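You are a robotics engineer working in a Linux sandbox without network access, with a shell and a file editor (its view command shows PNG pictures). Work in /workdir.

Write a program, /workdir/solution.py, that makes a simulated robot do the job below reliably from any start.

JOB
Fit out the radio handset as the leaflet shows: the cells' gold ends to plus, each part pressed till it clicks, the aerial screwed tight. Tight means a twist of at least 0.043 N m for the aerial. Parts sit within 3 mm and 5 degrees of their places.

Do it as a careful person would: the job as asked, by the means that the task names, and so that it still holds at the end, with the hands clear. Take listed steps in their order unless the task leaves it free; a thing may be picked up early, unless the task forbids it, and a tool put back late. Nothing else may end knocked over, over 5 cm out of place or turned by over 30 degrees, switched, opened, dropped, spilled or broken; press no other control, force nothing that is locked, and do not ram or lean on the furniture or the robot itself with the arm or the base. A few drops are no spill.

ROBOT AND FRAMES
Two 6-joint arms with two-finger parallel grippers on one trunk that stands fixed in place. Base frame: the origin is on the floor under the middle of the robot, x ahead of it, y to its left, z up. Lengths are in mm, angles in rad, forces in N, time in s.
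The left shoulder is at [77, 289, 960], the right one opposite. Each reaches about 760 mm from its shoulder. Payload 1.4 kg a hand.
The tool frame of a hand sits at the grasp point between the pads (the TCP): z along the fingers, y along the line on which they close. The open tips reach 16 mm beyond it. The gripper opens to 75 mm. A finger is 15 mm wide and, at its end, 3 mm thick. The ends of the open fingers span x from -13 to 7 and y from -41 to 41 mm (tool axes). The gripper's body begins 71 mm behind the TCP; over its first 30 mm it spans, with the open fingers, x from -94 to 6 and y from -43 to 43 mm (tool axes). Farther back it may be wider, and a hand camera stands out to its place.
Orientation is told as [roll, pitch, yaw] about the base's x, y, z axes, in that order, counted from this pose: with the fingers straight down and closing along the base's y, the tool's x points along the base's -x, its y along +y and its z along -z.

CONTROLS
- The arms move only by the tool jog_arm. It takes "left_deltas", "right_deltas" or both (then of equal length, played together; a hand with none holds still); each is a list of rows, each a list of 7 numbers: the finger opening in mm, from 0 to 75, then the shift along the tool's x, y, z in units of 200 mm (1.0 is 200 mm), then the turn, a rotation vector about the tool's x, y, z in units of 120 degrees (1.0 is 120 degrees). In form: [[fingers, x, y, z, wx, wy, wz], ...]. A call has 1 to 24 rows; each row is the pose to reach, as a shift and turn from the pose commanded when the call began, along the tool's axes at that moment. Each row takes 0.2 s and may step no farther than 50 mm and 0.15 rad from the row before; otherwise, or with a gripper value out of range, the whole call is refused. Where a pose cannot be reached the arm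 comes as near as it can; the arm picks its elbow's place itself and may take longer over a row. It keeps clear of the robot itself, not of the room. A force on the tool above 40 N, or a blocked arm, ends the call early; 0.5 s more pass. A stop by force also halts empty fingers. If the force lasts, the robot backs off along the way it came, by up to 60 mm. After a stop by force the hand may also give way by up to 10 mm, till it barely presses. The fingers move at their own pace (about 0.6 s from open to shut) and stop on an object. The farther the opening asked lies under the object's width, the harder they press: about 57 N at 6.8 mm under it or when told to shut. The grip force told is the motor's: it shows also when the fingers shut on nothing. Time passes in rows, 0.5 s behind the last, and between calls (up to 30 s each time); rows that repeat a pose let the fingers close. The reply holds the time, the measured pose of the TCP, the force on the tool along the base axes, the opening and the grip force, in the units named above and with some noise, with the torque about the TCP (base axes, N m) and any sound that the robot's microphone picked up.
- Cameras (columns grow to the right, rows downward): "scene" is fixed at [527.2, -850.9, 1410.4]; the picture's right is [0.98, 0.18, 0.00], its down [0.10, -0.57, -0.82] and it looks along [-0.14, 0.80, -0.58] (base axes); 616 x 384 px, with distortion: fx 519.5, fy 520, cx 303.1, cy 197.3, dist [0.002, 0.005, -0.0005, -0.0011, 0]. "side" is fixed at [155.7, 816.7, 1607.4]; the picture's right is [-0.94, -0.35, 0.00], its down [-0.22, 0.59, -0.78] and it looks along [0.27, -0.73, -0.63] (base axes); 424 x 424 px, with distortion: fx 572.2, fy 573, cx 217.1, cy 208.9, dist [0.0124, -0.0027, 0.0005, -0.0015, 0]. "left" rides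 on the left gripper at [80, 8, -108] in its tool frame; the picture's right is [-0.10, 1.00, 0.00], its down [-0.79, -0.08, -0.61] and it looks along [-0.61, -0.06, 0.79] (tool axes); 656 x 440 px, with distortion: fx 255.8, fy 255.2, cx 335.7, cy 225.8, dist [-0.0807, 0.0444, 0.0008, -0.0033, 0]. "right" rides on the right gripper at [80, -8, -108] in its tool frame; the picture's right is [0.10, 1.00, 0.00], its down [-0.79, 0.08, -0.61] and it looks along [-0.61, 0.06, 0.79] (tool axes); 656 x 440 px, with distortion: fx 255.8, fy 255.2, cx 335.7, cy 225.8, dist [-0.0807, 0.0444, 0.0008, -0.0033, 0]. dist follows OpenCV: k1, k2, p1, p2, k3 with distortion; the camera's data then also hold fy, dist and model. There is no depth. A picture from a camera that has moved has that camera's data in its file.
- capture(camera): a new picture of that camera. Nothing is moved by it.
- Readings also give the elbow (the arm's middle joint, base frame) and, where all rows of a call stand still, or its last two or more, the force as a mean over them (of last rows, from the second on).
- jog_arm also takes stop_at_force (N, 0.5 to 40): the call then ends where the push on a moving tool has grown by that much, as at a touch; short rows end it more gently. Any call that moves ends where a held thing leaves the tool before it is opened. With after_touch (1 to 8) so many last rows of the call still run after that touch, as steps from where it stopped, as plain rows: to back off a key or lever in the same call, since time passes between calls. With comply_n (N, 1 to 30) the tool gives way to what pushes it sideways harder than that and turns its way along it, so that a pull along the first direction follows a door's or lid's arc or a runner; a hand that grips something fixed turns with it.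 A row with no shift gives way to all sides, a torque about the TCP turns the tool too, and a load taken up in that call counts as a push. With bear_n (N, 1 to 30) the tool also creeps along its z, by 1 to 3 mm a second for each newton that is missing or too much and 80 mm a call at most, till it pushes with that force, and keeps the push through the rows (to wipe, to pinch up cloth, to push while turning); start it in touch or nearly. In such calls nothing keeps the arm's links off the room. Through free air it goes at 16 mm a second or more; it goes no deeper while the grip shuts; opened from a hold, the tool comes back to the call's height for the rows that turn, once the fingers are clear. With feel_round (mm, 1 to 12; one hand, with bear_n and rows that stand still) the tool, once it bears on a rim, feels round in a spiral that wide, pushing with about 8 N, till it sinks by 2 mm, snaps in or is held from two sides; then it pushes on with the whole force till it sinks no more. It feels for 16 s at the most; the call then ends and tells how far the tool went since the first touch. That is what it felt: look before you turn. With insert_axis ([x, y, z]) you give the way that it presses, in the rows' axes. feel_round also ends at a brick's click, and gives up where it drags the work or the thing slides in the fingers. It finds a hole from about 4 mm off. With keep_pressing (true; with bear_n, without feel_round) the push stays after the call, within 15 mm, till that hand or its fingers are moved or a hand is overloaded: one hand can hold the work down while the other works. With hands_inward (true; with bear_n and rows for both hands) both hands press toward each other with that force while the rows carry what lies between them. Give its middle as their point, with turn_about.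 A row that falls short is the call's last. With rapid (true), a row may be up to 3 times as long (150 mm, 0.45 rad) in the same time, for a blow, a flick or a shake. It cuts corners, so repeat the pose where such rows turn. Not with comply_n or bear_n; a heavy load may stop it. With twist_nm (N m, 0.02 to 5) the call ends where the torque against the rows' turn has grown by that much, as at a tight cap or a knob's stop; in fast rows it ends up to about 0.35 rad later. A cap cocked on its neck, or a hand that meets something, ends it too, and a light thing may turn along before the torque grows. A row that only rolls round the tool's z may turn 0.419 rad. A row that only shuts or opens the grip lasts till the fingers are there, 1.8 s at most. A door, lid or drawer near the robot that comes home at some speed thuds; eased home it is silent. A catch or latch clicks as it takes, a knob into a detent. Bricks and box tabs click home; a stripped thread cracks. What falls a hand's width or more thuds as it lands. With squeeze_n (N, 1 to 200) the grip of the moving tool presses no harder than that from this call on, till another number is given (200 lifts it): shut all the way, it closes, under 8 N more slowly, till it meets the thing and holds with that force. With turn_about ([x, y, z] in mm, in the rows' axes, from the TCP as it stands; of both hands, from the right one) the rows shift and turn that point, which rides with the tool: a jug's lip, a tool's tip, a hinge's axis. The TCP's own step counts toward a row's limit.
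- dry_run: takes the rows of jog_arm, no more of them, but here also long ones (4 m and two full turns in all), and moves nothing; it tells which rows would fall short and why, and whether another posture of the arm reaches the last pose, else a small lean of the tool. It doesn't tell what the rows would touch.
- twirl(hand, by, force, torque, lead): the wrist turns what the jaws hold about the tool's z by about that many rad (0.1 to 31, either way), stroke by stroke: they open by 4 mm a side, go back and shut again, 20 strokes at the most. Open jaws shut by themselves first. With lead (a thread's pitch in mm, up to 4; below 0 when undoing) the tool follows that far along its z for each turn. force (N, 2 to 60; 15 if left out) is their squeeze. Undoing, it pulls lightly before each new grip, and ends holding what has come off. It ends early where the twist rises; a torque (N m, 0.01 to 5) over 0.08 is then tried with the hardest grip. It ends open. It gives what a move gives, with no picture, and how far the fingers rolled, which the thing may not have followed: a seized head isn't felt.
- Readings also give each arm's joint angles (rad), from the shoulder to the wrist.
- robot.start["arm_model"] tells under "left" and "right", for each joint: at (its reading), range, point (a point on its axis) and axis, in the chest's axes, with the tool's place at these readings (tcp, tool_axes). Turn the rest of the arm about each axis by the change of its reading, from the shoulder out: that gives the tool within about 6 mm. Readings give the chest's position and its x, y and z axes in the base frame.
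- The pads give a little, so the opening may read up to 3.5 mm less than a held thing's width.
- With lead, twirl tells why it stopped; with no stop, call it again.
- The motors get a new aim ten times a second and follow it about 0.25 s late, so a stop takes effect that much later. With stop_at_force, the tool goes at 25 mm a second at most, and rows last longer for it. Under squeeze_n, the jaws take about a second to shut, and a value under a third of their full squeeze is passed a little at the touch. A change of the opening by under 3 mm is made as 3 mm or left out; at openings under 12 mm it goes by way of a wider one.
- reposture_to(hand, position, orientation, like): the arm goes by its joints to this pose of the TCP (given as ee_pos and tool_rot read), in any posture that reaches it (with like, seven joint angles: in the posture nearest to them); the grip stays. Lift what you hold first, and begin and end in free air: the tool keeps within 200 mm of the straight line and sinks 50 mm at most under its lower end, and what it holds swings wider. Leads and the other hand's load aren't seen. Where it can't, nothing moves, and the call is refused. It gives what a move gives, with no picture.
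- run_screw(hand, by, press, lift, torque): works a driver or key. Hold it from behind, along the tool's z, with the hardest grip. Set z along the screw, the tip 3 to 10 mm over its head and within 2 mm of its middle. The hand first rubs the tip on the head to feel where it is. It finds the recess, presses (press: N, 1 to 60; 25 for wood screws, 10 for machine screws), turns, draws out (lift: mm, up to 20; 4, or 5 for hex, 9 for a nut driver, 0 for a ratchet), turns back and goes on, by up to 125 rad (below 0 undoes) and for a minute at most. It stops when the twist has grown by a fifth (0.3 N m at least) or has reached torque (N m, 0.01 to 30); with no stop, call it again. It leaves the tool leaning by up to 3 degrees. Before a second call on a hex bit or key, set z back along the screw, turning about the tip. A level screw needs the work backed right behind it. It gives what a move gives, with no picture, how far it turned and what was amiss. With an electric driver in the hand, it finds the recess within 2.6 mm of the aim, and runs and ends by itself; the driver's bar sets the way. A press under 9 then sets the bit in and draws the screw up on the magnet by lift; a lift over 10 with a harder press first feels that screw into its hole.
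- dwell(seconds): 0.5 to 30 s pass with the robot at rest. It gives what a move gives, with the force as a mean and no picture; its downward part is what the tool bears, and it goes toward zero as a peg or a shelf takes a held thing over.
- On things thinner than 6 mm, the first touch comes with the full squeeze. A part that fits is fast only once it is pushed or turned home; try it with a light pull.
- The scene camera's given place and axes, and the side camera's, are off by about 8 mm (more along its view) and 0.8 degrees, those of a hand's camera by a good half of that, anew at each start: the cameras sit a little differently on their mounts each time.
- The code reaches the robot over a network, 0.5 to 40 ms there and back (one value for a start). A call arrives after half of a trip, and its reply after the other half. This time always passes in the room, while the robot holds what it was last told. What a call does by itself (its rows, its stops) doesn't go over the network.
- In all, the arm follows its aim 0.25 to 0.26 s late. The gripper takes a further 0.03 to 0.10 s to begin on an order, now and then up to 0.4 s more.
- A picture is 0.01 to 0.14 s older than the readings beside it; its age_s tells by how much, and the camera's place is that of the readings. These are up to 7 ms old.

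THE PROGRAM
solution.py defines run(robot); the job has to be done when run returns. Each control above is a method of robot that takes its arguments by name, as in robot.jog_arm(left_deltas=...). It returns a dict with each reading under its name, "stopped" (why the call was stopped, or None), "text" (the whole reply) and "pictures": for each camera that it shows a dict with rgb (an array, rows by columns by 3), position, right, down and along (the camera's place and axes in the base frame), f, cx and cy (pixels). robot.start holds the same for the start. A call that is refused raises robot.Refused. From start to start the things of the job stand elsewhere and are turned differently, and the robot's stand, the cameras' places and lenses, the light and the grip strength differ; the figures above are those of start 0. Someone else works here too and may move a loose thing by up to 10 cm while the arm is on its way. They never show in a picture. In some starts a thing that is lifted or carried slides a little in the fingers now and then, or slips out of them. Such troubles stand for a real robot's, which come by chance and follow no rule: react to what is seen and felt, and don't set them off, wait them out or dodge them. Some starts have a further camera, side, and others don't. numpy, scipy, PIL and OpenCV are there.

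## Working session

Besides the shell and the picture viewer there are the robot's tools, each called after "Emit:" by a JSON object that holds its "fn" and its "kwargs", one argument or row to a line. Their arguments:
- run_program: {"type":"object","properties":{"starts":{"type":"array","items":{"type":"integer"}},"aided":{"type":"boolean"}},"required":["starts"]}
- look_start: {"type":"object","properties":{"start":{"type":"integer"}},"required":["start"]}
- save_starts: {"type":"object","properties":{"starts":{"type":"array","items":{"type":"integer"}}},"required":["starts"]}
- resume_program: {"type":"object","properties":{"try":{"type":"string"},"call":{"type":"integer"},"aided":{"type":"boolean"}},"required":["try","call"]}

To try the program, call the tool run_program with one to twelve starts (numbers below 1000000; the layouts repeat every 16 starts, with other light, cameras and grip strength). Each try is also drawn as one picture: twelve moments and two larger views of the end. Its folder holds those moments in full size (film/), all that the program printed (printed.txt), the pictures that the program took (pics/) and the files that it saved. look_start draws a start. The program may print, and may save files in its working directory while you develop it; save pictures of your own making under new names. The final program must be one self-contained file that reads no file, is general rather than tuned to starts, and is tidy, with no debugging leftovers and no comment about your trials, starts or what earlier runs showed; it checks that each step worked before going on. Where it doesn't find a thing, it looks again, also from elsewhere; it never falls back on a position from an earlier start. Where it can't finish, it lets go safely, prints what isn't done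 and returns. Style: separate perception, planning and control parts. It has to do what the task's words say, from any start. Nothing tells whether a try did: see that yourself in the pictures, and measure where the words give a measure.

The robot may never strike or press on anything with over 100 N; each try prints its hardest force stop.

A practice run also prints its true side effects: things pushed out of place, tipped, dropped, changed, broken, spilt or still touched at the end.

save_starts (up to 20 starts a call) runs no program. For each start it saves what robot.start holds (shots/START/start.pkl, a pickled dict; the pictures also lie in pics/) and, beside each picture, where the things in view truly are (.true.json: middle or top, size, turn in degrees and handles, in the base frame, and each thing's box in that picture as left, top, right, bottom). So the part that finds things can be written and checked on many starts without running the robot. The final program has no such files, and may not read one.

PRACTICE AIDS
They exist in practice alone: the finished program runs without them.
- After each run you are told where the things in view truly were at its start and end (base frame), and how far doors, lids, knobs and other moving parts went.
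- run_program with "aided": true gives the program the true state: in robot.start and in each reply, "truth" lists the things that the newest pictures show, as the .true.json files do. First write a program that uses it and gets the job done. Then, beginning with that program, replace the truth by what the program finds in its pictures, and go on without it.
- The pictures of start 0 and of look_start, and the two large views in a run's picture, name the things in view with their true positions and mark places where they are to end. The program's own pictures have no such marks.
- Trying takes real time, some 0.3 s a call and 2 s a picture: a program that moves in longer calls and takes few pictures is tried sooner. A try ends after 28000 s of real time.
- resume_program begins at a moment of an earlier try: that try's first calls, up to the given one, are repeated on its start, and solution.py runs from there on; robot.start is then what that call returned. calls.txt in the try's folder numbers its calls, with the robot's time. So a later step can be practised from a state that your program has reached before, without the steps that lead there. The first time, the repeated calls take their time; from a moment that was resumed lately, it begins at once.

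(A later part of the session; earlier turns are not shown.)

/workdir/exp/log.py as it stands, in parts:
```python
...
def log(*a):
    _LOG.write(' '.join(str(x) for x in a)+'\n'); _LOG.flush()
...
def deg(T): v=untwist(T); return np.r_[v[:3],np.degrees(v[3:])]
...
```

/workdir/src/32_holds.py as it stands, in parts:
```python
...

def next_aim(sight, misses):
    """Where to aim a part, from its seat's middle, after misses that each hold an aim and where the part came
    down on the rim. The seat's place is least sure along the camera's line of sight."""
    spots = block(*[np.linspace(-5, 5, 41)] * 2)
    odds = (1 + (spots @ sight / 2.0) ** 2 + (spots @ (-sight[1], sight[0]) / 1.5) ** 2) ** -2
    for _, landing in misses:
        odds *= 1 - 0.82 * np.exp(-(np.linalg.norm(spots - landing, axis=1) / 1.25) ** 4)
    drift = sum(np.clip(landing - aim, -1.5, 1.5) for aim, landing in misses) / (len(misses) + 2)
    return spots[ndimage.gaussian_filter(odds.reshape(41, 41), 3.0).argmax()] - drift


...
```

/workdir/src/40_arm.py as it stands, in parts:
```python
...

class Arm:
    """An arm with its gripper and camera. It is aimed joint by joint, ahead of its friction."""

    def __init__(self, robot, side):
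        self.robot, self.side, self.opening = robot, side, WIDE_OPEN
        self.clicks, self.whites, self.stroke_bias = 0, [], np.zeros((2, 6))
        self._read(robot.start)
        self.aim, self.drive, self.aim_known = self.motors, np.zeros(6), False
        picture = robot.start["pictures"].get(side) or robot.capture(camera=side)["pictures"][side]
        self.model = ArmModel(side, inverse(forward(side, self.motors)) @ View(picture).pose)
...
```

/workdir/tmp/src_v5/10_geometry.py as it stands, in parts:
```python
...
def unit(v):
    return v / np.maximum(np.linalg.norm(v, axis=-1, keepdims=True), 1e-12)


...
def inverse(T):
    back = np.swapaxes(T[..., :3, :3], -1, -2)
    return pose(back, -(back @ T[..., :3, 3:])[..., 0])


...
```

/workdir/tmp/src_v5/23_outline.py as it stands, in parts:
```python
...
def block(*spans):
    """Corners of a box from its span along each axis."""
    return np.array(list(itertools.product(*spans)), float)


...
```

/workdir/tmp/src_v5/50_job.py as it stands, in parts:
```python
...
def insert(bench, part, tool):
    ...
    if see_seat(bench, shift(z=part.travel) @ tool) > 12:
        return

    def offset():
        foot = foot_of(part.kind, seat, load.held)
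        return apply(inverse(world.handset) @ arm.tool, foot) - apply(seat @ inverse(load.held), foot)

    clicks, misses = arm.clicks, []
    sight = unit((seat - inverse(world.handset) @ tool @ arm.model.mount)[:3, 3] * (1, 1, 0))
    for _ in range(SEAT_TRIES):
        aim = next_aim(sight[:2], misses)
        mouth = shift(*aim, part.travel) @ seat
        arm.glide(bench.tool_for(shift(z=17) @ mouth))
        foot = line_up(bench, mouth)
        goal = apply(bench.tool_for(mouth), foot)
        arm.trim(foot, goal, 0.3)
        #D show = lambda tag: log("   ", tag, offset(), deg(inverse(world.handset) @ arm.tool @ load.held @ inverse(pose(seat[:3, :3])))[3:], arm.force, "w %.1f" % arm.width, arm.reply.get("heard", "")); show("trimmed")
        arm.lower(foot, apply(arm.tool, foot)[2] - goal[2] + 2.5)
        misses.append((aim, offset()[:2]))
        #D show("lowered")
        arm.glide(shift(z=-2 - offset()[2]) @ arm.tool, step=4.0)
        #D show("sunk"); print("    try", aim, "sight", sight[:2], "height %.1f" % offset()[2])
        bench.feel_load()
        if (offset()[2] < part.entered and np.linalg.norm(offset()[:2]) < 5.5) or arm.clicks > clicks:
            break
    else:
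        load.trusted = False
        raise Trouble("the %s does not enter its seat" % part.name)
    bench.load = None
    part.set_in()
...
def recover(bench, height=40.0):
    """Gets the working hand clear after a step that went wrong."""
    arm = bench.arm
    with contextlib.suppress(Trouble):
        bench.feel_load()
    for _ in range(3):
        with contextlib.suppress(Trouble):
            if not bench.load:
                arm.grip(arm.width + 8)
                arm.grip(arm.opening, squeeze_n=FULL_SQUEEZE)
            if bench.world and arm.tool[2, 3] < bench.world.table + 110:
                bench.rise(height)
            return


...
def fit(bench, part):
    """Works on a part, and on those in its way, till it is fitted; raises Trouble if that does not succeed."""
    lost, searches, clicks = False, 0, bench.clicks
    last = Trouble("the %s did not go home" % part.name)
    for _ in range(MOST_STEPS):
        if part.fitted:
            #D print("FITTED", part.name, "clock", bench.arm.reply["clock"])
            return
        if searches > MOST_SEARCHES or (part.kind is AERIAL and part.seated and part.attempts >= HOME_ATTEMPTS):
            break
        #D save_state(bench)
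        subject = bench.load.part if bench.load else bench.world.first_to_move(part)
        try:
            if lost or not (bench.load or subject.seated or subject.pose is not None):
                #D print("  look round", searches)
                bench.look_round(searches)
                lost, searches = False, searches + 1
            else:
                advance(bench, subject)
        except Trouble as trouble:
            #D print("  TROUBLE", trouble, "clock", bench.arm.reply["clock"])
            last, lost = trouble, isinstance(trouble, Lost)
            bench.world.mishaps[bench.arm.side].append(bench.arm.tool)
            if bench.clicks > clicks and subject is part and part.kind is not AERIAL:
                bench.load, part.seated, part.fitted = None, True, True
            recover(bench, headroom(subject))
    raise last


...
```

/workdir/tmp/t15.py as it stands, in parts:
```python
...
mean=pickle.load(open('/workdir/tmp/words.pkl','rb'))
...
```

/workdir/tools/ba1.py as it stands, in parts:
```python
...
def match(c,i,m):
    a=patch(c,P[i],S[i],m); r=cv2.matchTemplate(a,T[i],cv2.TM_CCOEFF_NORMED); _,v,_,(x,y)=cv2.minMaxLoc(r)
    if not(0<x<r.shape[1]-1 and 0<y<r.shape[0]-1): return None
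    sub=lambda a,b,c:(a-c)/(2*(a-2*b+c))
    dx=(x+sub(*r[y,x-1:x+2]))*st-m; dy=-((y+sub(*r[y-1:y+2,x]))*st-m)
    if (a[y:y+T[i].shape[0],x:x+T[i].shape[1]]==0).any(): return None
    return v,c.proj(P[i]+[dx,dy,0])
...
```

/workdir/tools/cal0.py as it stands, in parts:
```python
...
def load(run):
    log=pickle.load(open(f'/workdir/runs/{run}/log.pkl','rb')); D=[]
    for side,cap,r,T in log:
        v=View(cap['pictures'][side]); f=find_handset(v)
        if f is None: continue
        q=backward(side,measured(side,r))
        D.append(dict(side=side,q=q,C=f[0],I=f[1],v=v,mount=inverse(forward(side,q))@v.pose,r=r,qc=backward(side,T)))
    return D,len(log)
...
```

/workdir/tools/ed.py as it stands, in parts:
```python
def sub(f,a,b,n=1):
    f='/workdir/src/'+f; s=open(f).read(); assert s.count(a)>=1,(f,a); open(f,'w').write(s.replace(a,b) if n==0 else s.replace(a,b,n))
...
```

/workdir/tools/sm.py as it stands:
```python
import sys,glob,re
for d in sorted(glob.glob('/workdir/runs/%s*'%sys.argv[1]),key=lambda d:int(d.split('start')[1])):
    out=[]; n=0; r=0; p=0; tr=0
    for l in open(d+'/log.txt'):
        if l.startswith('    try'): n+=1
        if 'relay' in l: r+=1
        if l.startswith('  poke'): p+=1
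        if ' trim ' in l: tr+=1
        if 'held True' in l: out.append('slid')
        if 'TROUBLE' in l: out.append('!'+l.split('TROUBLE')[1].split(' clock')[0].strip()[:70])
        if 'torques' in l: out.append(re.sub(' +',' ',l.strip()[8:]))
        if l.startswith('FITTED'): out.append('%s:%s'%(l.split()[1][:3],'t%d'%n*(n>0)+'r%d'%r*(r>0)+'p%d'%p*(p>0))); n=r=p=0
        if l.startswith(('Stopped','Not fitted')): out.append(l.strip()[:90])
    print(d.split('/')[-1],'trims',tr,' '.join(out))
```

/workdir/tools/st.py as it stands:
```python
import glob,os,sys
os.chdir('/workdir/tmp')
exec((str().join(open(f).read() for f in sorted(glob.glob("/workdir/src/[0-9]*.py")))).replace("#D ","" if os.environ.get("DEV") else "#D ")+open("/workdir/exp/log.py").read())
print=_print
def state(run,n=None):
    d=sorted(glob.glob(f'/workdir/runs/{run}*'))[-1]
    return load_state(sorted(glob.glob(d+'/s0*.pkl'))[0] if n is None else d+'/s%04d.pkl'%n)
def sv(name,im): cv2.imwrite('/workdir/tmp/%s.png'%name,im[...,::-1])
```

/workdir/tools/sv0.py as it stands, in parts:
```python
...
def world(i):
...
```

View /workdir/tmp/a.png

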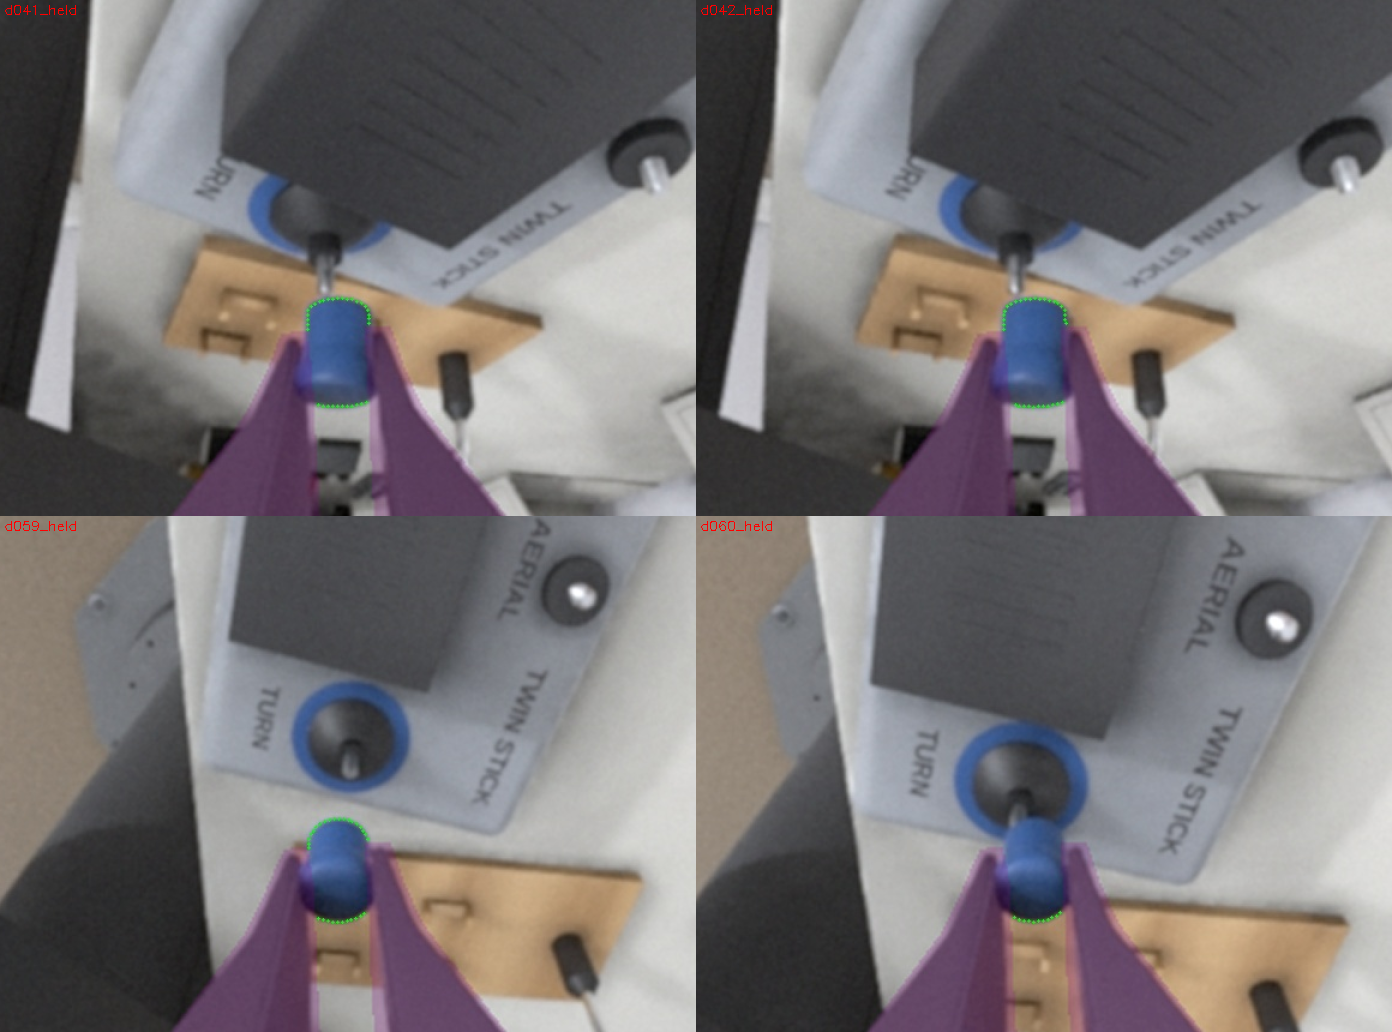

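```bash
cd /workdir && cat src/21_handset.py && grep -n "def place_handset" -A28 src/25_calibration.py
```

```text
# ======================================================================================
# Perception: the handset. Its frame lies on the table under its middle, with x toward the
# blue stick and y toward the aerial.
# ======================================================================================

FACE = 30.0
RINGS = {"red": np.array([-60.0, -8.0, FACE]), "blue": np.array([60.0, -8.0, FACE])}
RING_PLACES = np.array(list(RINGS.values()))
RING_RADIUS = 18.92
RING_TINT = {"red": np.float32([1.0, -0.5, -0.5]), "blue": np.float32([-0.8, -0.2, 1.0])}
# text, middle, width and height of the lettering on the face
WORDS = (("CRYSTAL", -40.16, 28.29, 30.3, 4.9), ("AERIAL", -0.28, 25.28, 26.9, 5.1),
         ("TWIN", 32.98, 40.17, 20.8, 5.9), ("STICK", 58.73, 40.21, 24.4, 5.9),
         ("DRIVE", -60.28, -35.75, 22.6, 5.4), ("TURN", 59.55, -35.80, 20.8, 5.5))
# where a letter's ink begins and ends, and where the next letter begins, in hundredths of the type's size
LETTERS = dict(A=(2, 70, 72), C=(4, 70, 72), D=(7, 68, 72), E=(7, 63, 67), I=(7, 21, 28), K=(7, 71, 72),
               L=(7, 58, 61), N=(7, 65, 72), R=(7, 70, 72), S=(3, 63, 67), T=(1, 60, 61), U=(6, 66, 72),
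               V=(1, 66, 67), W=(0, 94, 94), Y=(2, 65, 67))
KERNING = dict(RY=4, TA=7)
PRINT_STEP = 0.4


def face_grid(x, y, columns, rows):
    """Points of the face in a patch of so many steps to each side of (x, y)."""
    u, v = np.meshgrid(np.arange(-columns, columns + 1), np.arange(rows, -rows - 1, -1))
    return np.stack([x + PRINT_STEP * u, y + PRINT_STEP * v, np.full(u.shape, FACE)], -1)


@functools.cache
def lettering(text, width, height):
    """The ink of a word of this size, with a small border round it."""
    sheet, at = np.zeros((150, 100 * len(text) + 80), np.uint8), 40
    for index, letter in enumerate(text):
        glyph = cv2.putText(np.zeros((140, 160), np.uint8), letter, (20, 115), cv2.FONT_HERSHEY_SIMPLEX, 4, 255, 16)
        (left, top, wide, high), (begin, end, advance) = cv2.boundingRect(glyph), LETTERS[letter]
        sheet[40:110, at + begin:at + end] |= cv2.resize(glyph[top:top + high, left:left + wide], (end - begin, 70))
        at += advance - KERNING.get(text[index:index + 2], 0)
    left, top, wide, high = cv2.boundingRect(sheet)
    grid = face_grid(0, 0, int((width / 2 + 1.5) / PRINT_STEP), int((height / 2 + 1.2) / PRINT_STEP))
    return View.sample(cv2.GaussianBlur(np.float32(sheet / 255), (0, 0), 2.5),
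                       grid[..., :2] * (wide / width, -high / height) + (left + wide / 2 - 0.5, top + high / 2 - 0.5))


def match_ink(grey, seen, pattern):
    """For each place of a pattern in a patch: how well it matches the thin dark marks where the patch is seen,
    and the share of its ink that is seen."""
    def total(image, weights):
        return cv2.matchTemplate(image, weights, cv2.TM_CCORR)

    ground = cv2.morphologyEx(grey, cv2.MORPH_CLOSE, np.ones((9, 9), np.uint8))
    ink, ones = seen * (ground - grey), np.ones_like(pattern)
    area, marks, shown = total(seen, ones) + 1, total(ink, ones), total(seen, pattern)
    power = (total(ink ** 2, ones) - marks ** 2 / area) * (total(seen, pattern ** 2) - shown ** 2 / area)
    return (total(ink, pattern) - marks * shown / area) / np.sqrt(np.abs(power) + 1e-3), shown / pattern.sum()


def find_words(view, to_camera, reach):
    """Places on the face and pixels of the words that show, at least in part, within reach mm of where they should."""
    places, pixels, margin = [], [], int(reach / PRINT_STEP) + 2
    for text, x, y, width, height in WORDS:
        pattern = lettering(text, width, height)
        face = face_grid(x, y, pattern.shape[1] // 2 + margin, pattern.shape[0] // 2 + margin)
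        grid = view.pixels(apply(to_camera, face))
        zoom = [np.linalg.norm(np.diff(grid, axis=a), axis=-1).mean() for a in (1, 0)]
        seen = np.float32(view.inside(grid, 1) & (view.sample(view.hidden, grid) == 0))
        if min(zoom) < 0.16 or not seen[margin:-margin, margin:-margin].any():
            continue
        pattern = cv2.GaussianBlur(pattern, (0, 0), 0.8 / zoom[0], sigmaY=0.8 / zoom[1])
        pattern = cv2.morphologyEx(pattern, cv2.MORPH_TOPHAT, np.ones((9, 9), np.uint8))
        score, share = match_ink(view.colours(grid).mean(-1), seen, pattern)
        _, best, _, (column, row) = cv2.minMaxLoc(score * (share * width > 12))
        if best > max(0.6, 0.76 - 0.5 * min(zoom)) and 0 < column < 2 * margin and 0 < row < 2 * margin:
            du = column + peak_offset(*score[row, column - 1:column + 2]) - margin
            dv = row + peak_offset(*score[row - 1:row + 2, column]) - margin
            places.append(face[margin:-margin, margin:-margin][seen[margin:-margin, margin:-margin] > 0].mean(0))
            pixels.append(view.pixels(apply(to_camera, places[-1] + (du * PRINT_STEP, -dv * PRINT_STEP, 0))))
    return np.reshape(places, (-1, 3)), np.reshape(pixels, (-1, 2))


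def find_ring_edges(view, to_camera, reach):
    """Places, pixels and outward directions in the picture of points on the coloured rings' rims."""
    angles = np.linspace(0, 2 * np.pi, 32, endpoint=False)
    spokes = np.stack([np.cos(angles), np.sin(angles), 0 * angles], -1)
    radii = RING_RADIUS + np.arange(-reach - 2.4, reach + 2.5, 0.2)
    rows, found = np.arange(len(angles)), []
    for colour, middle in RINGS.items():
        grid = view.pixels(apply(to_camera, middle + spokes[:, None] * radii[:, None]))
        rgb = ndimage.gaussian_filter1d(view.colours(grid), 2.5, axis=1)
        tint, grey = rgb @ RING_TINT[colour], rgb.min(-1)
        fall = -np.gradient(tint, axis=1)
        at = 12 + fall[:, 12:-12].argmax(1)
        inner, outer = tint[rows, at - 10], tint[rows, at + 10]
        good = ((inner - outer > 0.12) & (outer < 0.5 * inner) & (grey[rows, at + 10] > 1.2 * grey[rows, at - 10])
                & (at > 12) & (at < len(radii) - 13) & view.inside(grid).all(1)
                & (view.sample(view.hidden, grid)[rows, at] == 0))
        radius = radii[at] + 0.2 * peak_offset(*(fall[rows, at + k] for k in (-1, 0, 1)))
        places = middle + RING_RADIUS * spokes
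        along = view.pixels(apply(to_camera, places + np.cross(Z, spokes))) - view.pixels(apply(to_camera, places))
        found.append(np.hstack([places, view.pixels(apply(to_camera, middle + radius[:, None] * spokes)),
                                unit(along[:, ::-1] * (1, -1))])[good])
    return np.split(np.vstack(found), (3, 5), axis=1)


def track_handset(view, camera, doubt, least=12):
    """Refines a camera's pose in the handset's frame, which may be off by doubt mm.

    Returns the pose and the information on its twist, or None if too little of the face shows:
    a point of a ring counts one toward the least that is needed, a word six."""
    prior, x = spread([2 * doubt] * 3, [doubt / 100] * 3), np.zeros(6)
    for reach in (doubt, max(doubt / 2, 2.5), 2.0, 1.5):
        to_camera = inverse(camera @ twist(x))
        words, word_pixels = find_words(view, to_camera, reach)
        rim, rim_pixels, outward = find_ring_edges(view, to_camera, reach)
        if 6 * len(words) + len(rim) < 0.75 * least:
            return None

        def residuals(xs):
            shown = view.pixels(apply(inverse(camera @ twist(xs)), np.vstack([words, rim])))
            return np.hstack([(shown[:, :len(words)] - word_pixels).reshape(len(xs), -1) / 0.25,
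                              ((shown[:, len(words):] - rim_pixels) * outward).sum(-1) / 0.5])

        x, information, errors = robust_fit(residuals, x, [0.01] * 3 + [1e-4] * 3, prior)
    words_met = (np.abs(errors[:2 * len(words)]).reshape(-1, 2).max(1) < 3).sum()
    rim_met = (np.abs(errors[2 * len(words):]) < 2).sum()
    if words_met < 1 or 6 * words_met + rim_met < max(least, 0.6 * (6 * len(words) + len(rim))):
        return None
    return camera @ twist(x), information


def ring_blobs(view, colour):
    """Middle pixels and long radii of the blobs of a colour that surround something dark."""
    mask = view.mask(colour)
    blobs = []
    for contour in cv2.findContours(mask, cv2.RETR_EXTERNAL, cv2.CHAIN_APPROX_NONE)[0]:
        hull = cv2.convexHull(contour)
        if len(hull) >= 6 and cv2.contourArea(hull) > 80:
            filled = cv2.fillConvexPoly(np.zeros_like(mask), hull, 1) > 0
            if 0.2 < mask[filled].mean() / 255 < 0.85:
                middle, axes, _ = cv2.fitEllipse(hull)
                blobs.append((middle, max(axes) / 2))
    return blobs


def find_handset(view):
    """Searches the whole picture; returns what track_handset does, for a handset that lies flat."""
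    for (red, red_size), (blue, blue_size) in itertools.product(ring_blobs(view, "red"), ring_blobs(view, "blue")):
        rays = view.rays([red, blue]) @ view.pose[:3, :3].T
        if unit(rays)[:, 2].max() > -0.25:
            continue
        rays /= -rays[:, 2:]
        span = rays[1] - rays[0]
        rays *= np.linalg.norm(RINGS["blue"] - RINGS["red"]) / max(np.linalg.norm(span), 1e-6)
        radii = np.array([red_size, blue_size]) * (rays @ view.pose[:3, 2]) / view.focal[0]
        if (np.abs(np.log(radii / RING_RADIUS)) > 0.45).any():
            continue
        handset = (pose(position=view.pose[:3, 3] + rays[0]) @ turn(Z, np.arctan2(span[1], span[0]))
                   @ pose(position=-RINGS["red"]))
        found = track_handset(view, inverse(handset) @ view.pose, 7.0, 26)
        if found and tilt_of(view.pose @ inverse(found[0])) < 0.2:
            return found
    return None


124:def place_handset(view, camera, information, rough, table, doubt):
125-    """The pose of the handset in the frame of a view, from the camera's pose toward it and from
126-    its lying flat on the table within doubt mm of a rough pose."""
127-    weights = weigher(information, [0.02] * 3 + [1e-4] * 3)
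128-    rough = shift(*rough[:2, 3], table) @ turn(Z, heading_of(rough))
129-
130-    def residuals(xs):
131-        return untwist(inverse(rough @ twist(xs) @ camera) @ view.pose) @ weights.T
132-
133-    prior = spread([doubt, doubt, 0.8, 0.006, 0.006, doubt / 120])
134-    first = untwist(inverse(rough) @ view.pose @ inverse(camera))
135-    return rough @ twist(robust_fit(residuals, first, [0.01] * 3 + [1e-4] * 3, prior, rounds=5)[0])
136-
137-
```

```bash
cd /workdir && cat > tmp/t1.py <<'E'
exec(open('/workdir/tools/st.py').read())
for n in (318,331,491,499,509):
    b=state('047_start60',n); w=b.world; p=w.parts[5]
    print(n,(w.handset@p.seat)[:3,3],deg(w.handset), b.load and deg(b.load.held))
import glob
print(sorted(glob.glob('/workdir/runs/047_start60/s0*'))[-6:])
E
python3 tmp/t1.py; cat runs/047_start60/printed.txt; ls runs/047_start60 | grep -v '^d0\|^s0'; python3 tools/sm.py 047 | head -40
```

```text
318 [287.2  55.7 793.6] [ 341.7   82.3  739.6    0.2   -0.2 -146.2] None
331 [287.2  55.7 793.6] [ 341.7   82.3  739.6    0.2   -0.2 -146.2] [   2.8   -0.0   13.5  -39.0 -145.6   10.6]
491 [286.2  56.4 793.9] [ 340.4   83.2  739.8   -0.1   -0.1 -146.1] [   2.4    0.7   13.3  -38.9 -145.9   11.1]
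499 [286.2  56.4 793.9] [ 340.4   83.2  739.8   -0.1   -0.1 -146.1] None
509 [286.2  56.4 793.9] [ 340.4   83.2  739.8   -0.1   -0.1 -146.1] [   1.1   -0.0   15.9   46.5 -173.6    0.0]
['/workdir/runs/047_start60/s0491.pkl', '/workdir/runs/047_start60/s0499.pkl', '/workdir/runs/047_start60/s0509.pkl', '/workdir/runs/047_start60/s0530.pkl', '/workdir/runs/047_start60/s0538.pkl', '/workdir/runs/047_start60/s0571.pkl']
  TROUBLE the cover is not where it was clock 364.4
  look round 0
  TROUBLE the blue knob does not enter its seat clock 960.2
The handset is fitted out.
calls.txt
film
film.png
log.txt
pics
printed.txt
solution.py
world.pkl
047_start20 trims 50 !the first cell is not where it was fir:p1 sec:p1 cov:t1 cry:t1r1 red:t1 blu:t1 [ 60 30 40 40 60 100 80 90 70 90 80 240 190 240 230] aer:t1
047_start21 trims 63 fir:p1 sec:p1 cov:t1 cry:t1r1 red:t2 blu:t1 [ 80 40 50 50 60 30 50 40 50 90 40 150 250 260 190] aer:t1
047_start22 trims 2 !the first cell is not where it was fir:p1 !the second cell is not where it was Stopped: the second cell is not where it was Not fitted: second cell, cover, crystal, red knob, blue knob, aerial
047_start23 trims 59 fir:r1p1 sec:p1 cov:t1 cry:t2r1 red:t2 blu:t1 [ 60 70 70 70 60 90 50 20 60 90 100 130 190 230 180] aer:t1
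047_start24 trims 48 slid fir:p1 sec:r1p1 cov:t1 cry:t1r1 red:t2 blu:t1 [ 50 70 90 80 70 80 80 60 70 70 110 120 190 160 240] aer:t1
047_start38 trims 11 fir:r1p1 !the second cell is not where it was Stopped: the second cell is not where it was Not fitted: second cell, cover, crystal, red knob, blue knob, aerial
047_start54 trims 3 fir:r1p1 !the second cell is not where it was Stopped: the second cell is not where it was Not fitted: second cell, cover, crystal, red knob, blue knob, aerial
047_start60 trims 113 fir:p1 sec:p1 !the cover is not where it was cov:t1 cry:t1r1 red:t1 !the blue knob does not enter its seat blu:t15r1 [ 70 50 60 90 80 50 60 30 50 80 40 100 180 200 180] aer:t1
```

```bash
cd /workdir && cat > tools/land.py <<'E'
import re,glob,sys,numpy as np
rows=[]
for f in sorted(glob.glob('/workdir/runs/0*/log.txt')):
    if int(f.split('/')[3][:3])<int(sys.argv[1]): continue
    cur=None
    for l in open(f):
        m=re.match(r'  deliver (.*) seat lean (-?\d+)',l)
        if m: cur=dict(f=f.split('/')[3],name=m[1],lean=int(m[2]),n=0); rows.append(cur)
        if cur is None: continue
        v=lambda s:[np.array(x.split(),float) for x in re.findall(r'\[([^\]]*)\]',s)]
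        if l.startswith('    lowered'): cur['low']=v(l)[0]
        if l.startswith('    sunk'): cur['sunk']=v(l)[0]
        if l.startswith('    try'): cur['sight']=v(l)[1]; cur['n']+=1
for name in ('cover','crystal','knob','aerial'):
    print(name)
    R=[r for r in rows if name in r['name'] and r['n']]
    for lo,hi in ((-90,-10),(-10,10),(10,25),(25,33),(33,90)):
        S=[r for r in R if lo<=r['lean']<hi]
        if not S: continue
        a=np.array([r['sunk'][:2]@r['sight'] for r in S]); c=np.array([r['sunk'][:2]@(-r['sight'][1],r['sight'][0]) for r in S]); n=np.array([r['n'] for r in S])
        print('  lean',lo,hi,'n',len(S),'along %.1f+-%.1f cross %.1f+-%.1f z %.1f+-%.1f tries mean %.1f'%(a.mean(),a.std(),c.mean(),c.std(),np.mean([r['sunk'][2] for r in S]),np.std([r['sunk'][2] for r in S]),n.mean()),sorted(n[n>2].tolist()))
E
python3 tools/land.py 38
```

```text
Traceback (most recent call last):
  File "/workdir/tools/land.py", line 13, in <module>
    if l.startswith('    try'): cur['sight']=v(l)[1]; cur['n']+=1
                                             ~~~~^^^
IndexError: list index out of range
```

```bash
cd /workdir && python3 tools/land.py 41 || python3 tools/land.py 43
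```

```text
cover
  lean -10 10 n 4 along -0.3+-0.7 cross 0.4+-0.3 z 0.9+-0.2 tries mean 1.0 []
  lean 10 25 n 11 along 0.5+-0.6 cross -0.2+-0.6 z 0.8+-0.3 tries mean 1.1 []
  lean 25 33 n 7 along 0.5+-0.6 cross 0.2+-0.7 z 1.9+-1.7 tries mean 1.0 []
  lean 33 90 n 2 along 5.1+-4.0 cross 2.0+-1.8 z 8.6+-8.1 tries mean 1.0 []
crystal
  lean -90 -10 n 3 along -0.9+-0.6 cross -0.4+-0.3 z 2.8+-1.1 tries mean 2.0 [3]
  lean -10 10 n 8 along 0.0+-0.9 cross -0.1+-0.7 z 0.4+-0.4 tries mean 1.5 [5]
  lean 10 25 n 10 along 1.1+-1.1 cross -0.1+-0.6 z 0.2+-0.7 tries mean 2.0 [7]
  lean 33 90 n 2 along 3.9+-0.3 cross -0.6+-0.2 z 3.9+-0.5 tries mean 2.0 [3]
knob
  lean -90 -10 n 1 along 0.1+-0.0 cross -0.3+-0.0 z 1.3+-0.0 tries mean 1.0 []
  lean -10 10 n 23 along -0.6+-0.8 cross -0.1+-0.5 z 0.6+-0.9 tries mean 1.9 [3, 4, 4, 6, 6]
  lean 10 25 n 9 along 0.2+-0.7 cross 0.1+-1.3 z 0.5+-0.5 tries mean 1.3 []
  lean 25 33 n 6 along 0.5+-1.1 cross -0.4+-0.9 z 1.9+-1.9 tries mean 3.3 [14]
  lean 33 90 n 3 along 1.1+-1.3 cross -0.6+-0.6 z -0.3+-0.4 tries mean 1.3 []
aerial
  lean 10 25 n 9 along -1.1+-0.8 cross 0.3+-0.6 z 3.6+-0.5 tries mean 1.0 []
  lean 25 33 n 9 along -1.1+-0.6 cross -0.2+-0.3 z 3.4+-0.3 tries mean 1.2 [3]
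  lean 33 90 n 2 along -0.1+-0.0 cross 1.0+-0.4 z 3.2+-0.1 tries mean 1.0 []
```

```bash
cd /workdir && cat > tmp/e.py <<'E'
exec(open('/workdir/tools/ed.py').read())
sub('32_holds.py','''    down on the rim. The seat's place is least sure along the camera's line of sight."""
    spots = block(*[np.linspace(-5, 5, 41)] * 2)
    odds = (1 + (spots @ sight / 2.0) ** 2 + (spots @ (-sight[1], sight[0]) / 1.5) ** 2) ** -2
''','''    down on the rim. The flatter the camera's line of sight, the less sure is the seat's place along it."""
    spots, along = block(*[np.linspace(-5, 5, 41)] * 2), unit(sight[:2])
    doubt = 1.3 + 0.8 * min(np.linalg.norm(sight[:2]) / abs(sight[2]), 3.0)
    odds = (1 + (spots @ along / doubt) ** 2 + (spots @ (-along[1], along[0]) / 1.4) ** 2) ** -2
''')
sub('50_job.py','''    sight = unit((seat - inverse(world.handset) @ tool @ arm.model.mount)[:3, 3] * (1, 1, 0))
''','''    sight = (seat - inverse(world.handset) @ tool @ arm.model.mount)[:3, 3]
''')
sub('50_job.py','next_aim(sight[:2], misses)','next_aim(sight, misses)')
sub('50_job.py','"sight", sight[:2],','"sight", unit(sight[:2]),')
sub('40_arm.py','''class Arm:
''','''# a fit to a poor picture may also fail in its arithmetic
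SETBACKS = (Trouble, ValueError, IndexError, cv2.error)


class Arm:
''')
sub('50_job.py','contextlib.suppress(Trouble)','contextlib.suppress(*SETBACKS)',0)
sub('50_job.py','except Trouble','except SETBACKS',0)
sub('50_job.py','''            #D print("  TROUBLE", trouble, "clock", bench.arm.reply["clock"])
''','''            #D print("  TROUBLE", trouble if isinstance(trouble, Trouble) else __import__("traceback").format_exc(), "clock", bench.arm.reply["clock"])
''')
E
python3 tmp/e.py && tools/mk.sh dev
```

```text
2521 solution.py
```

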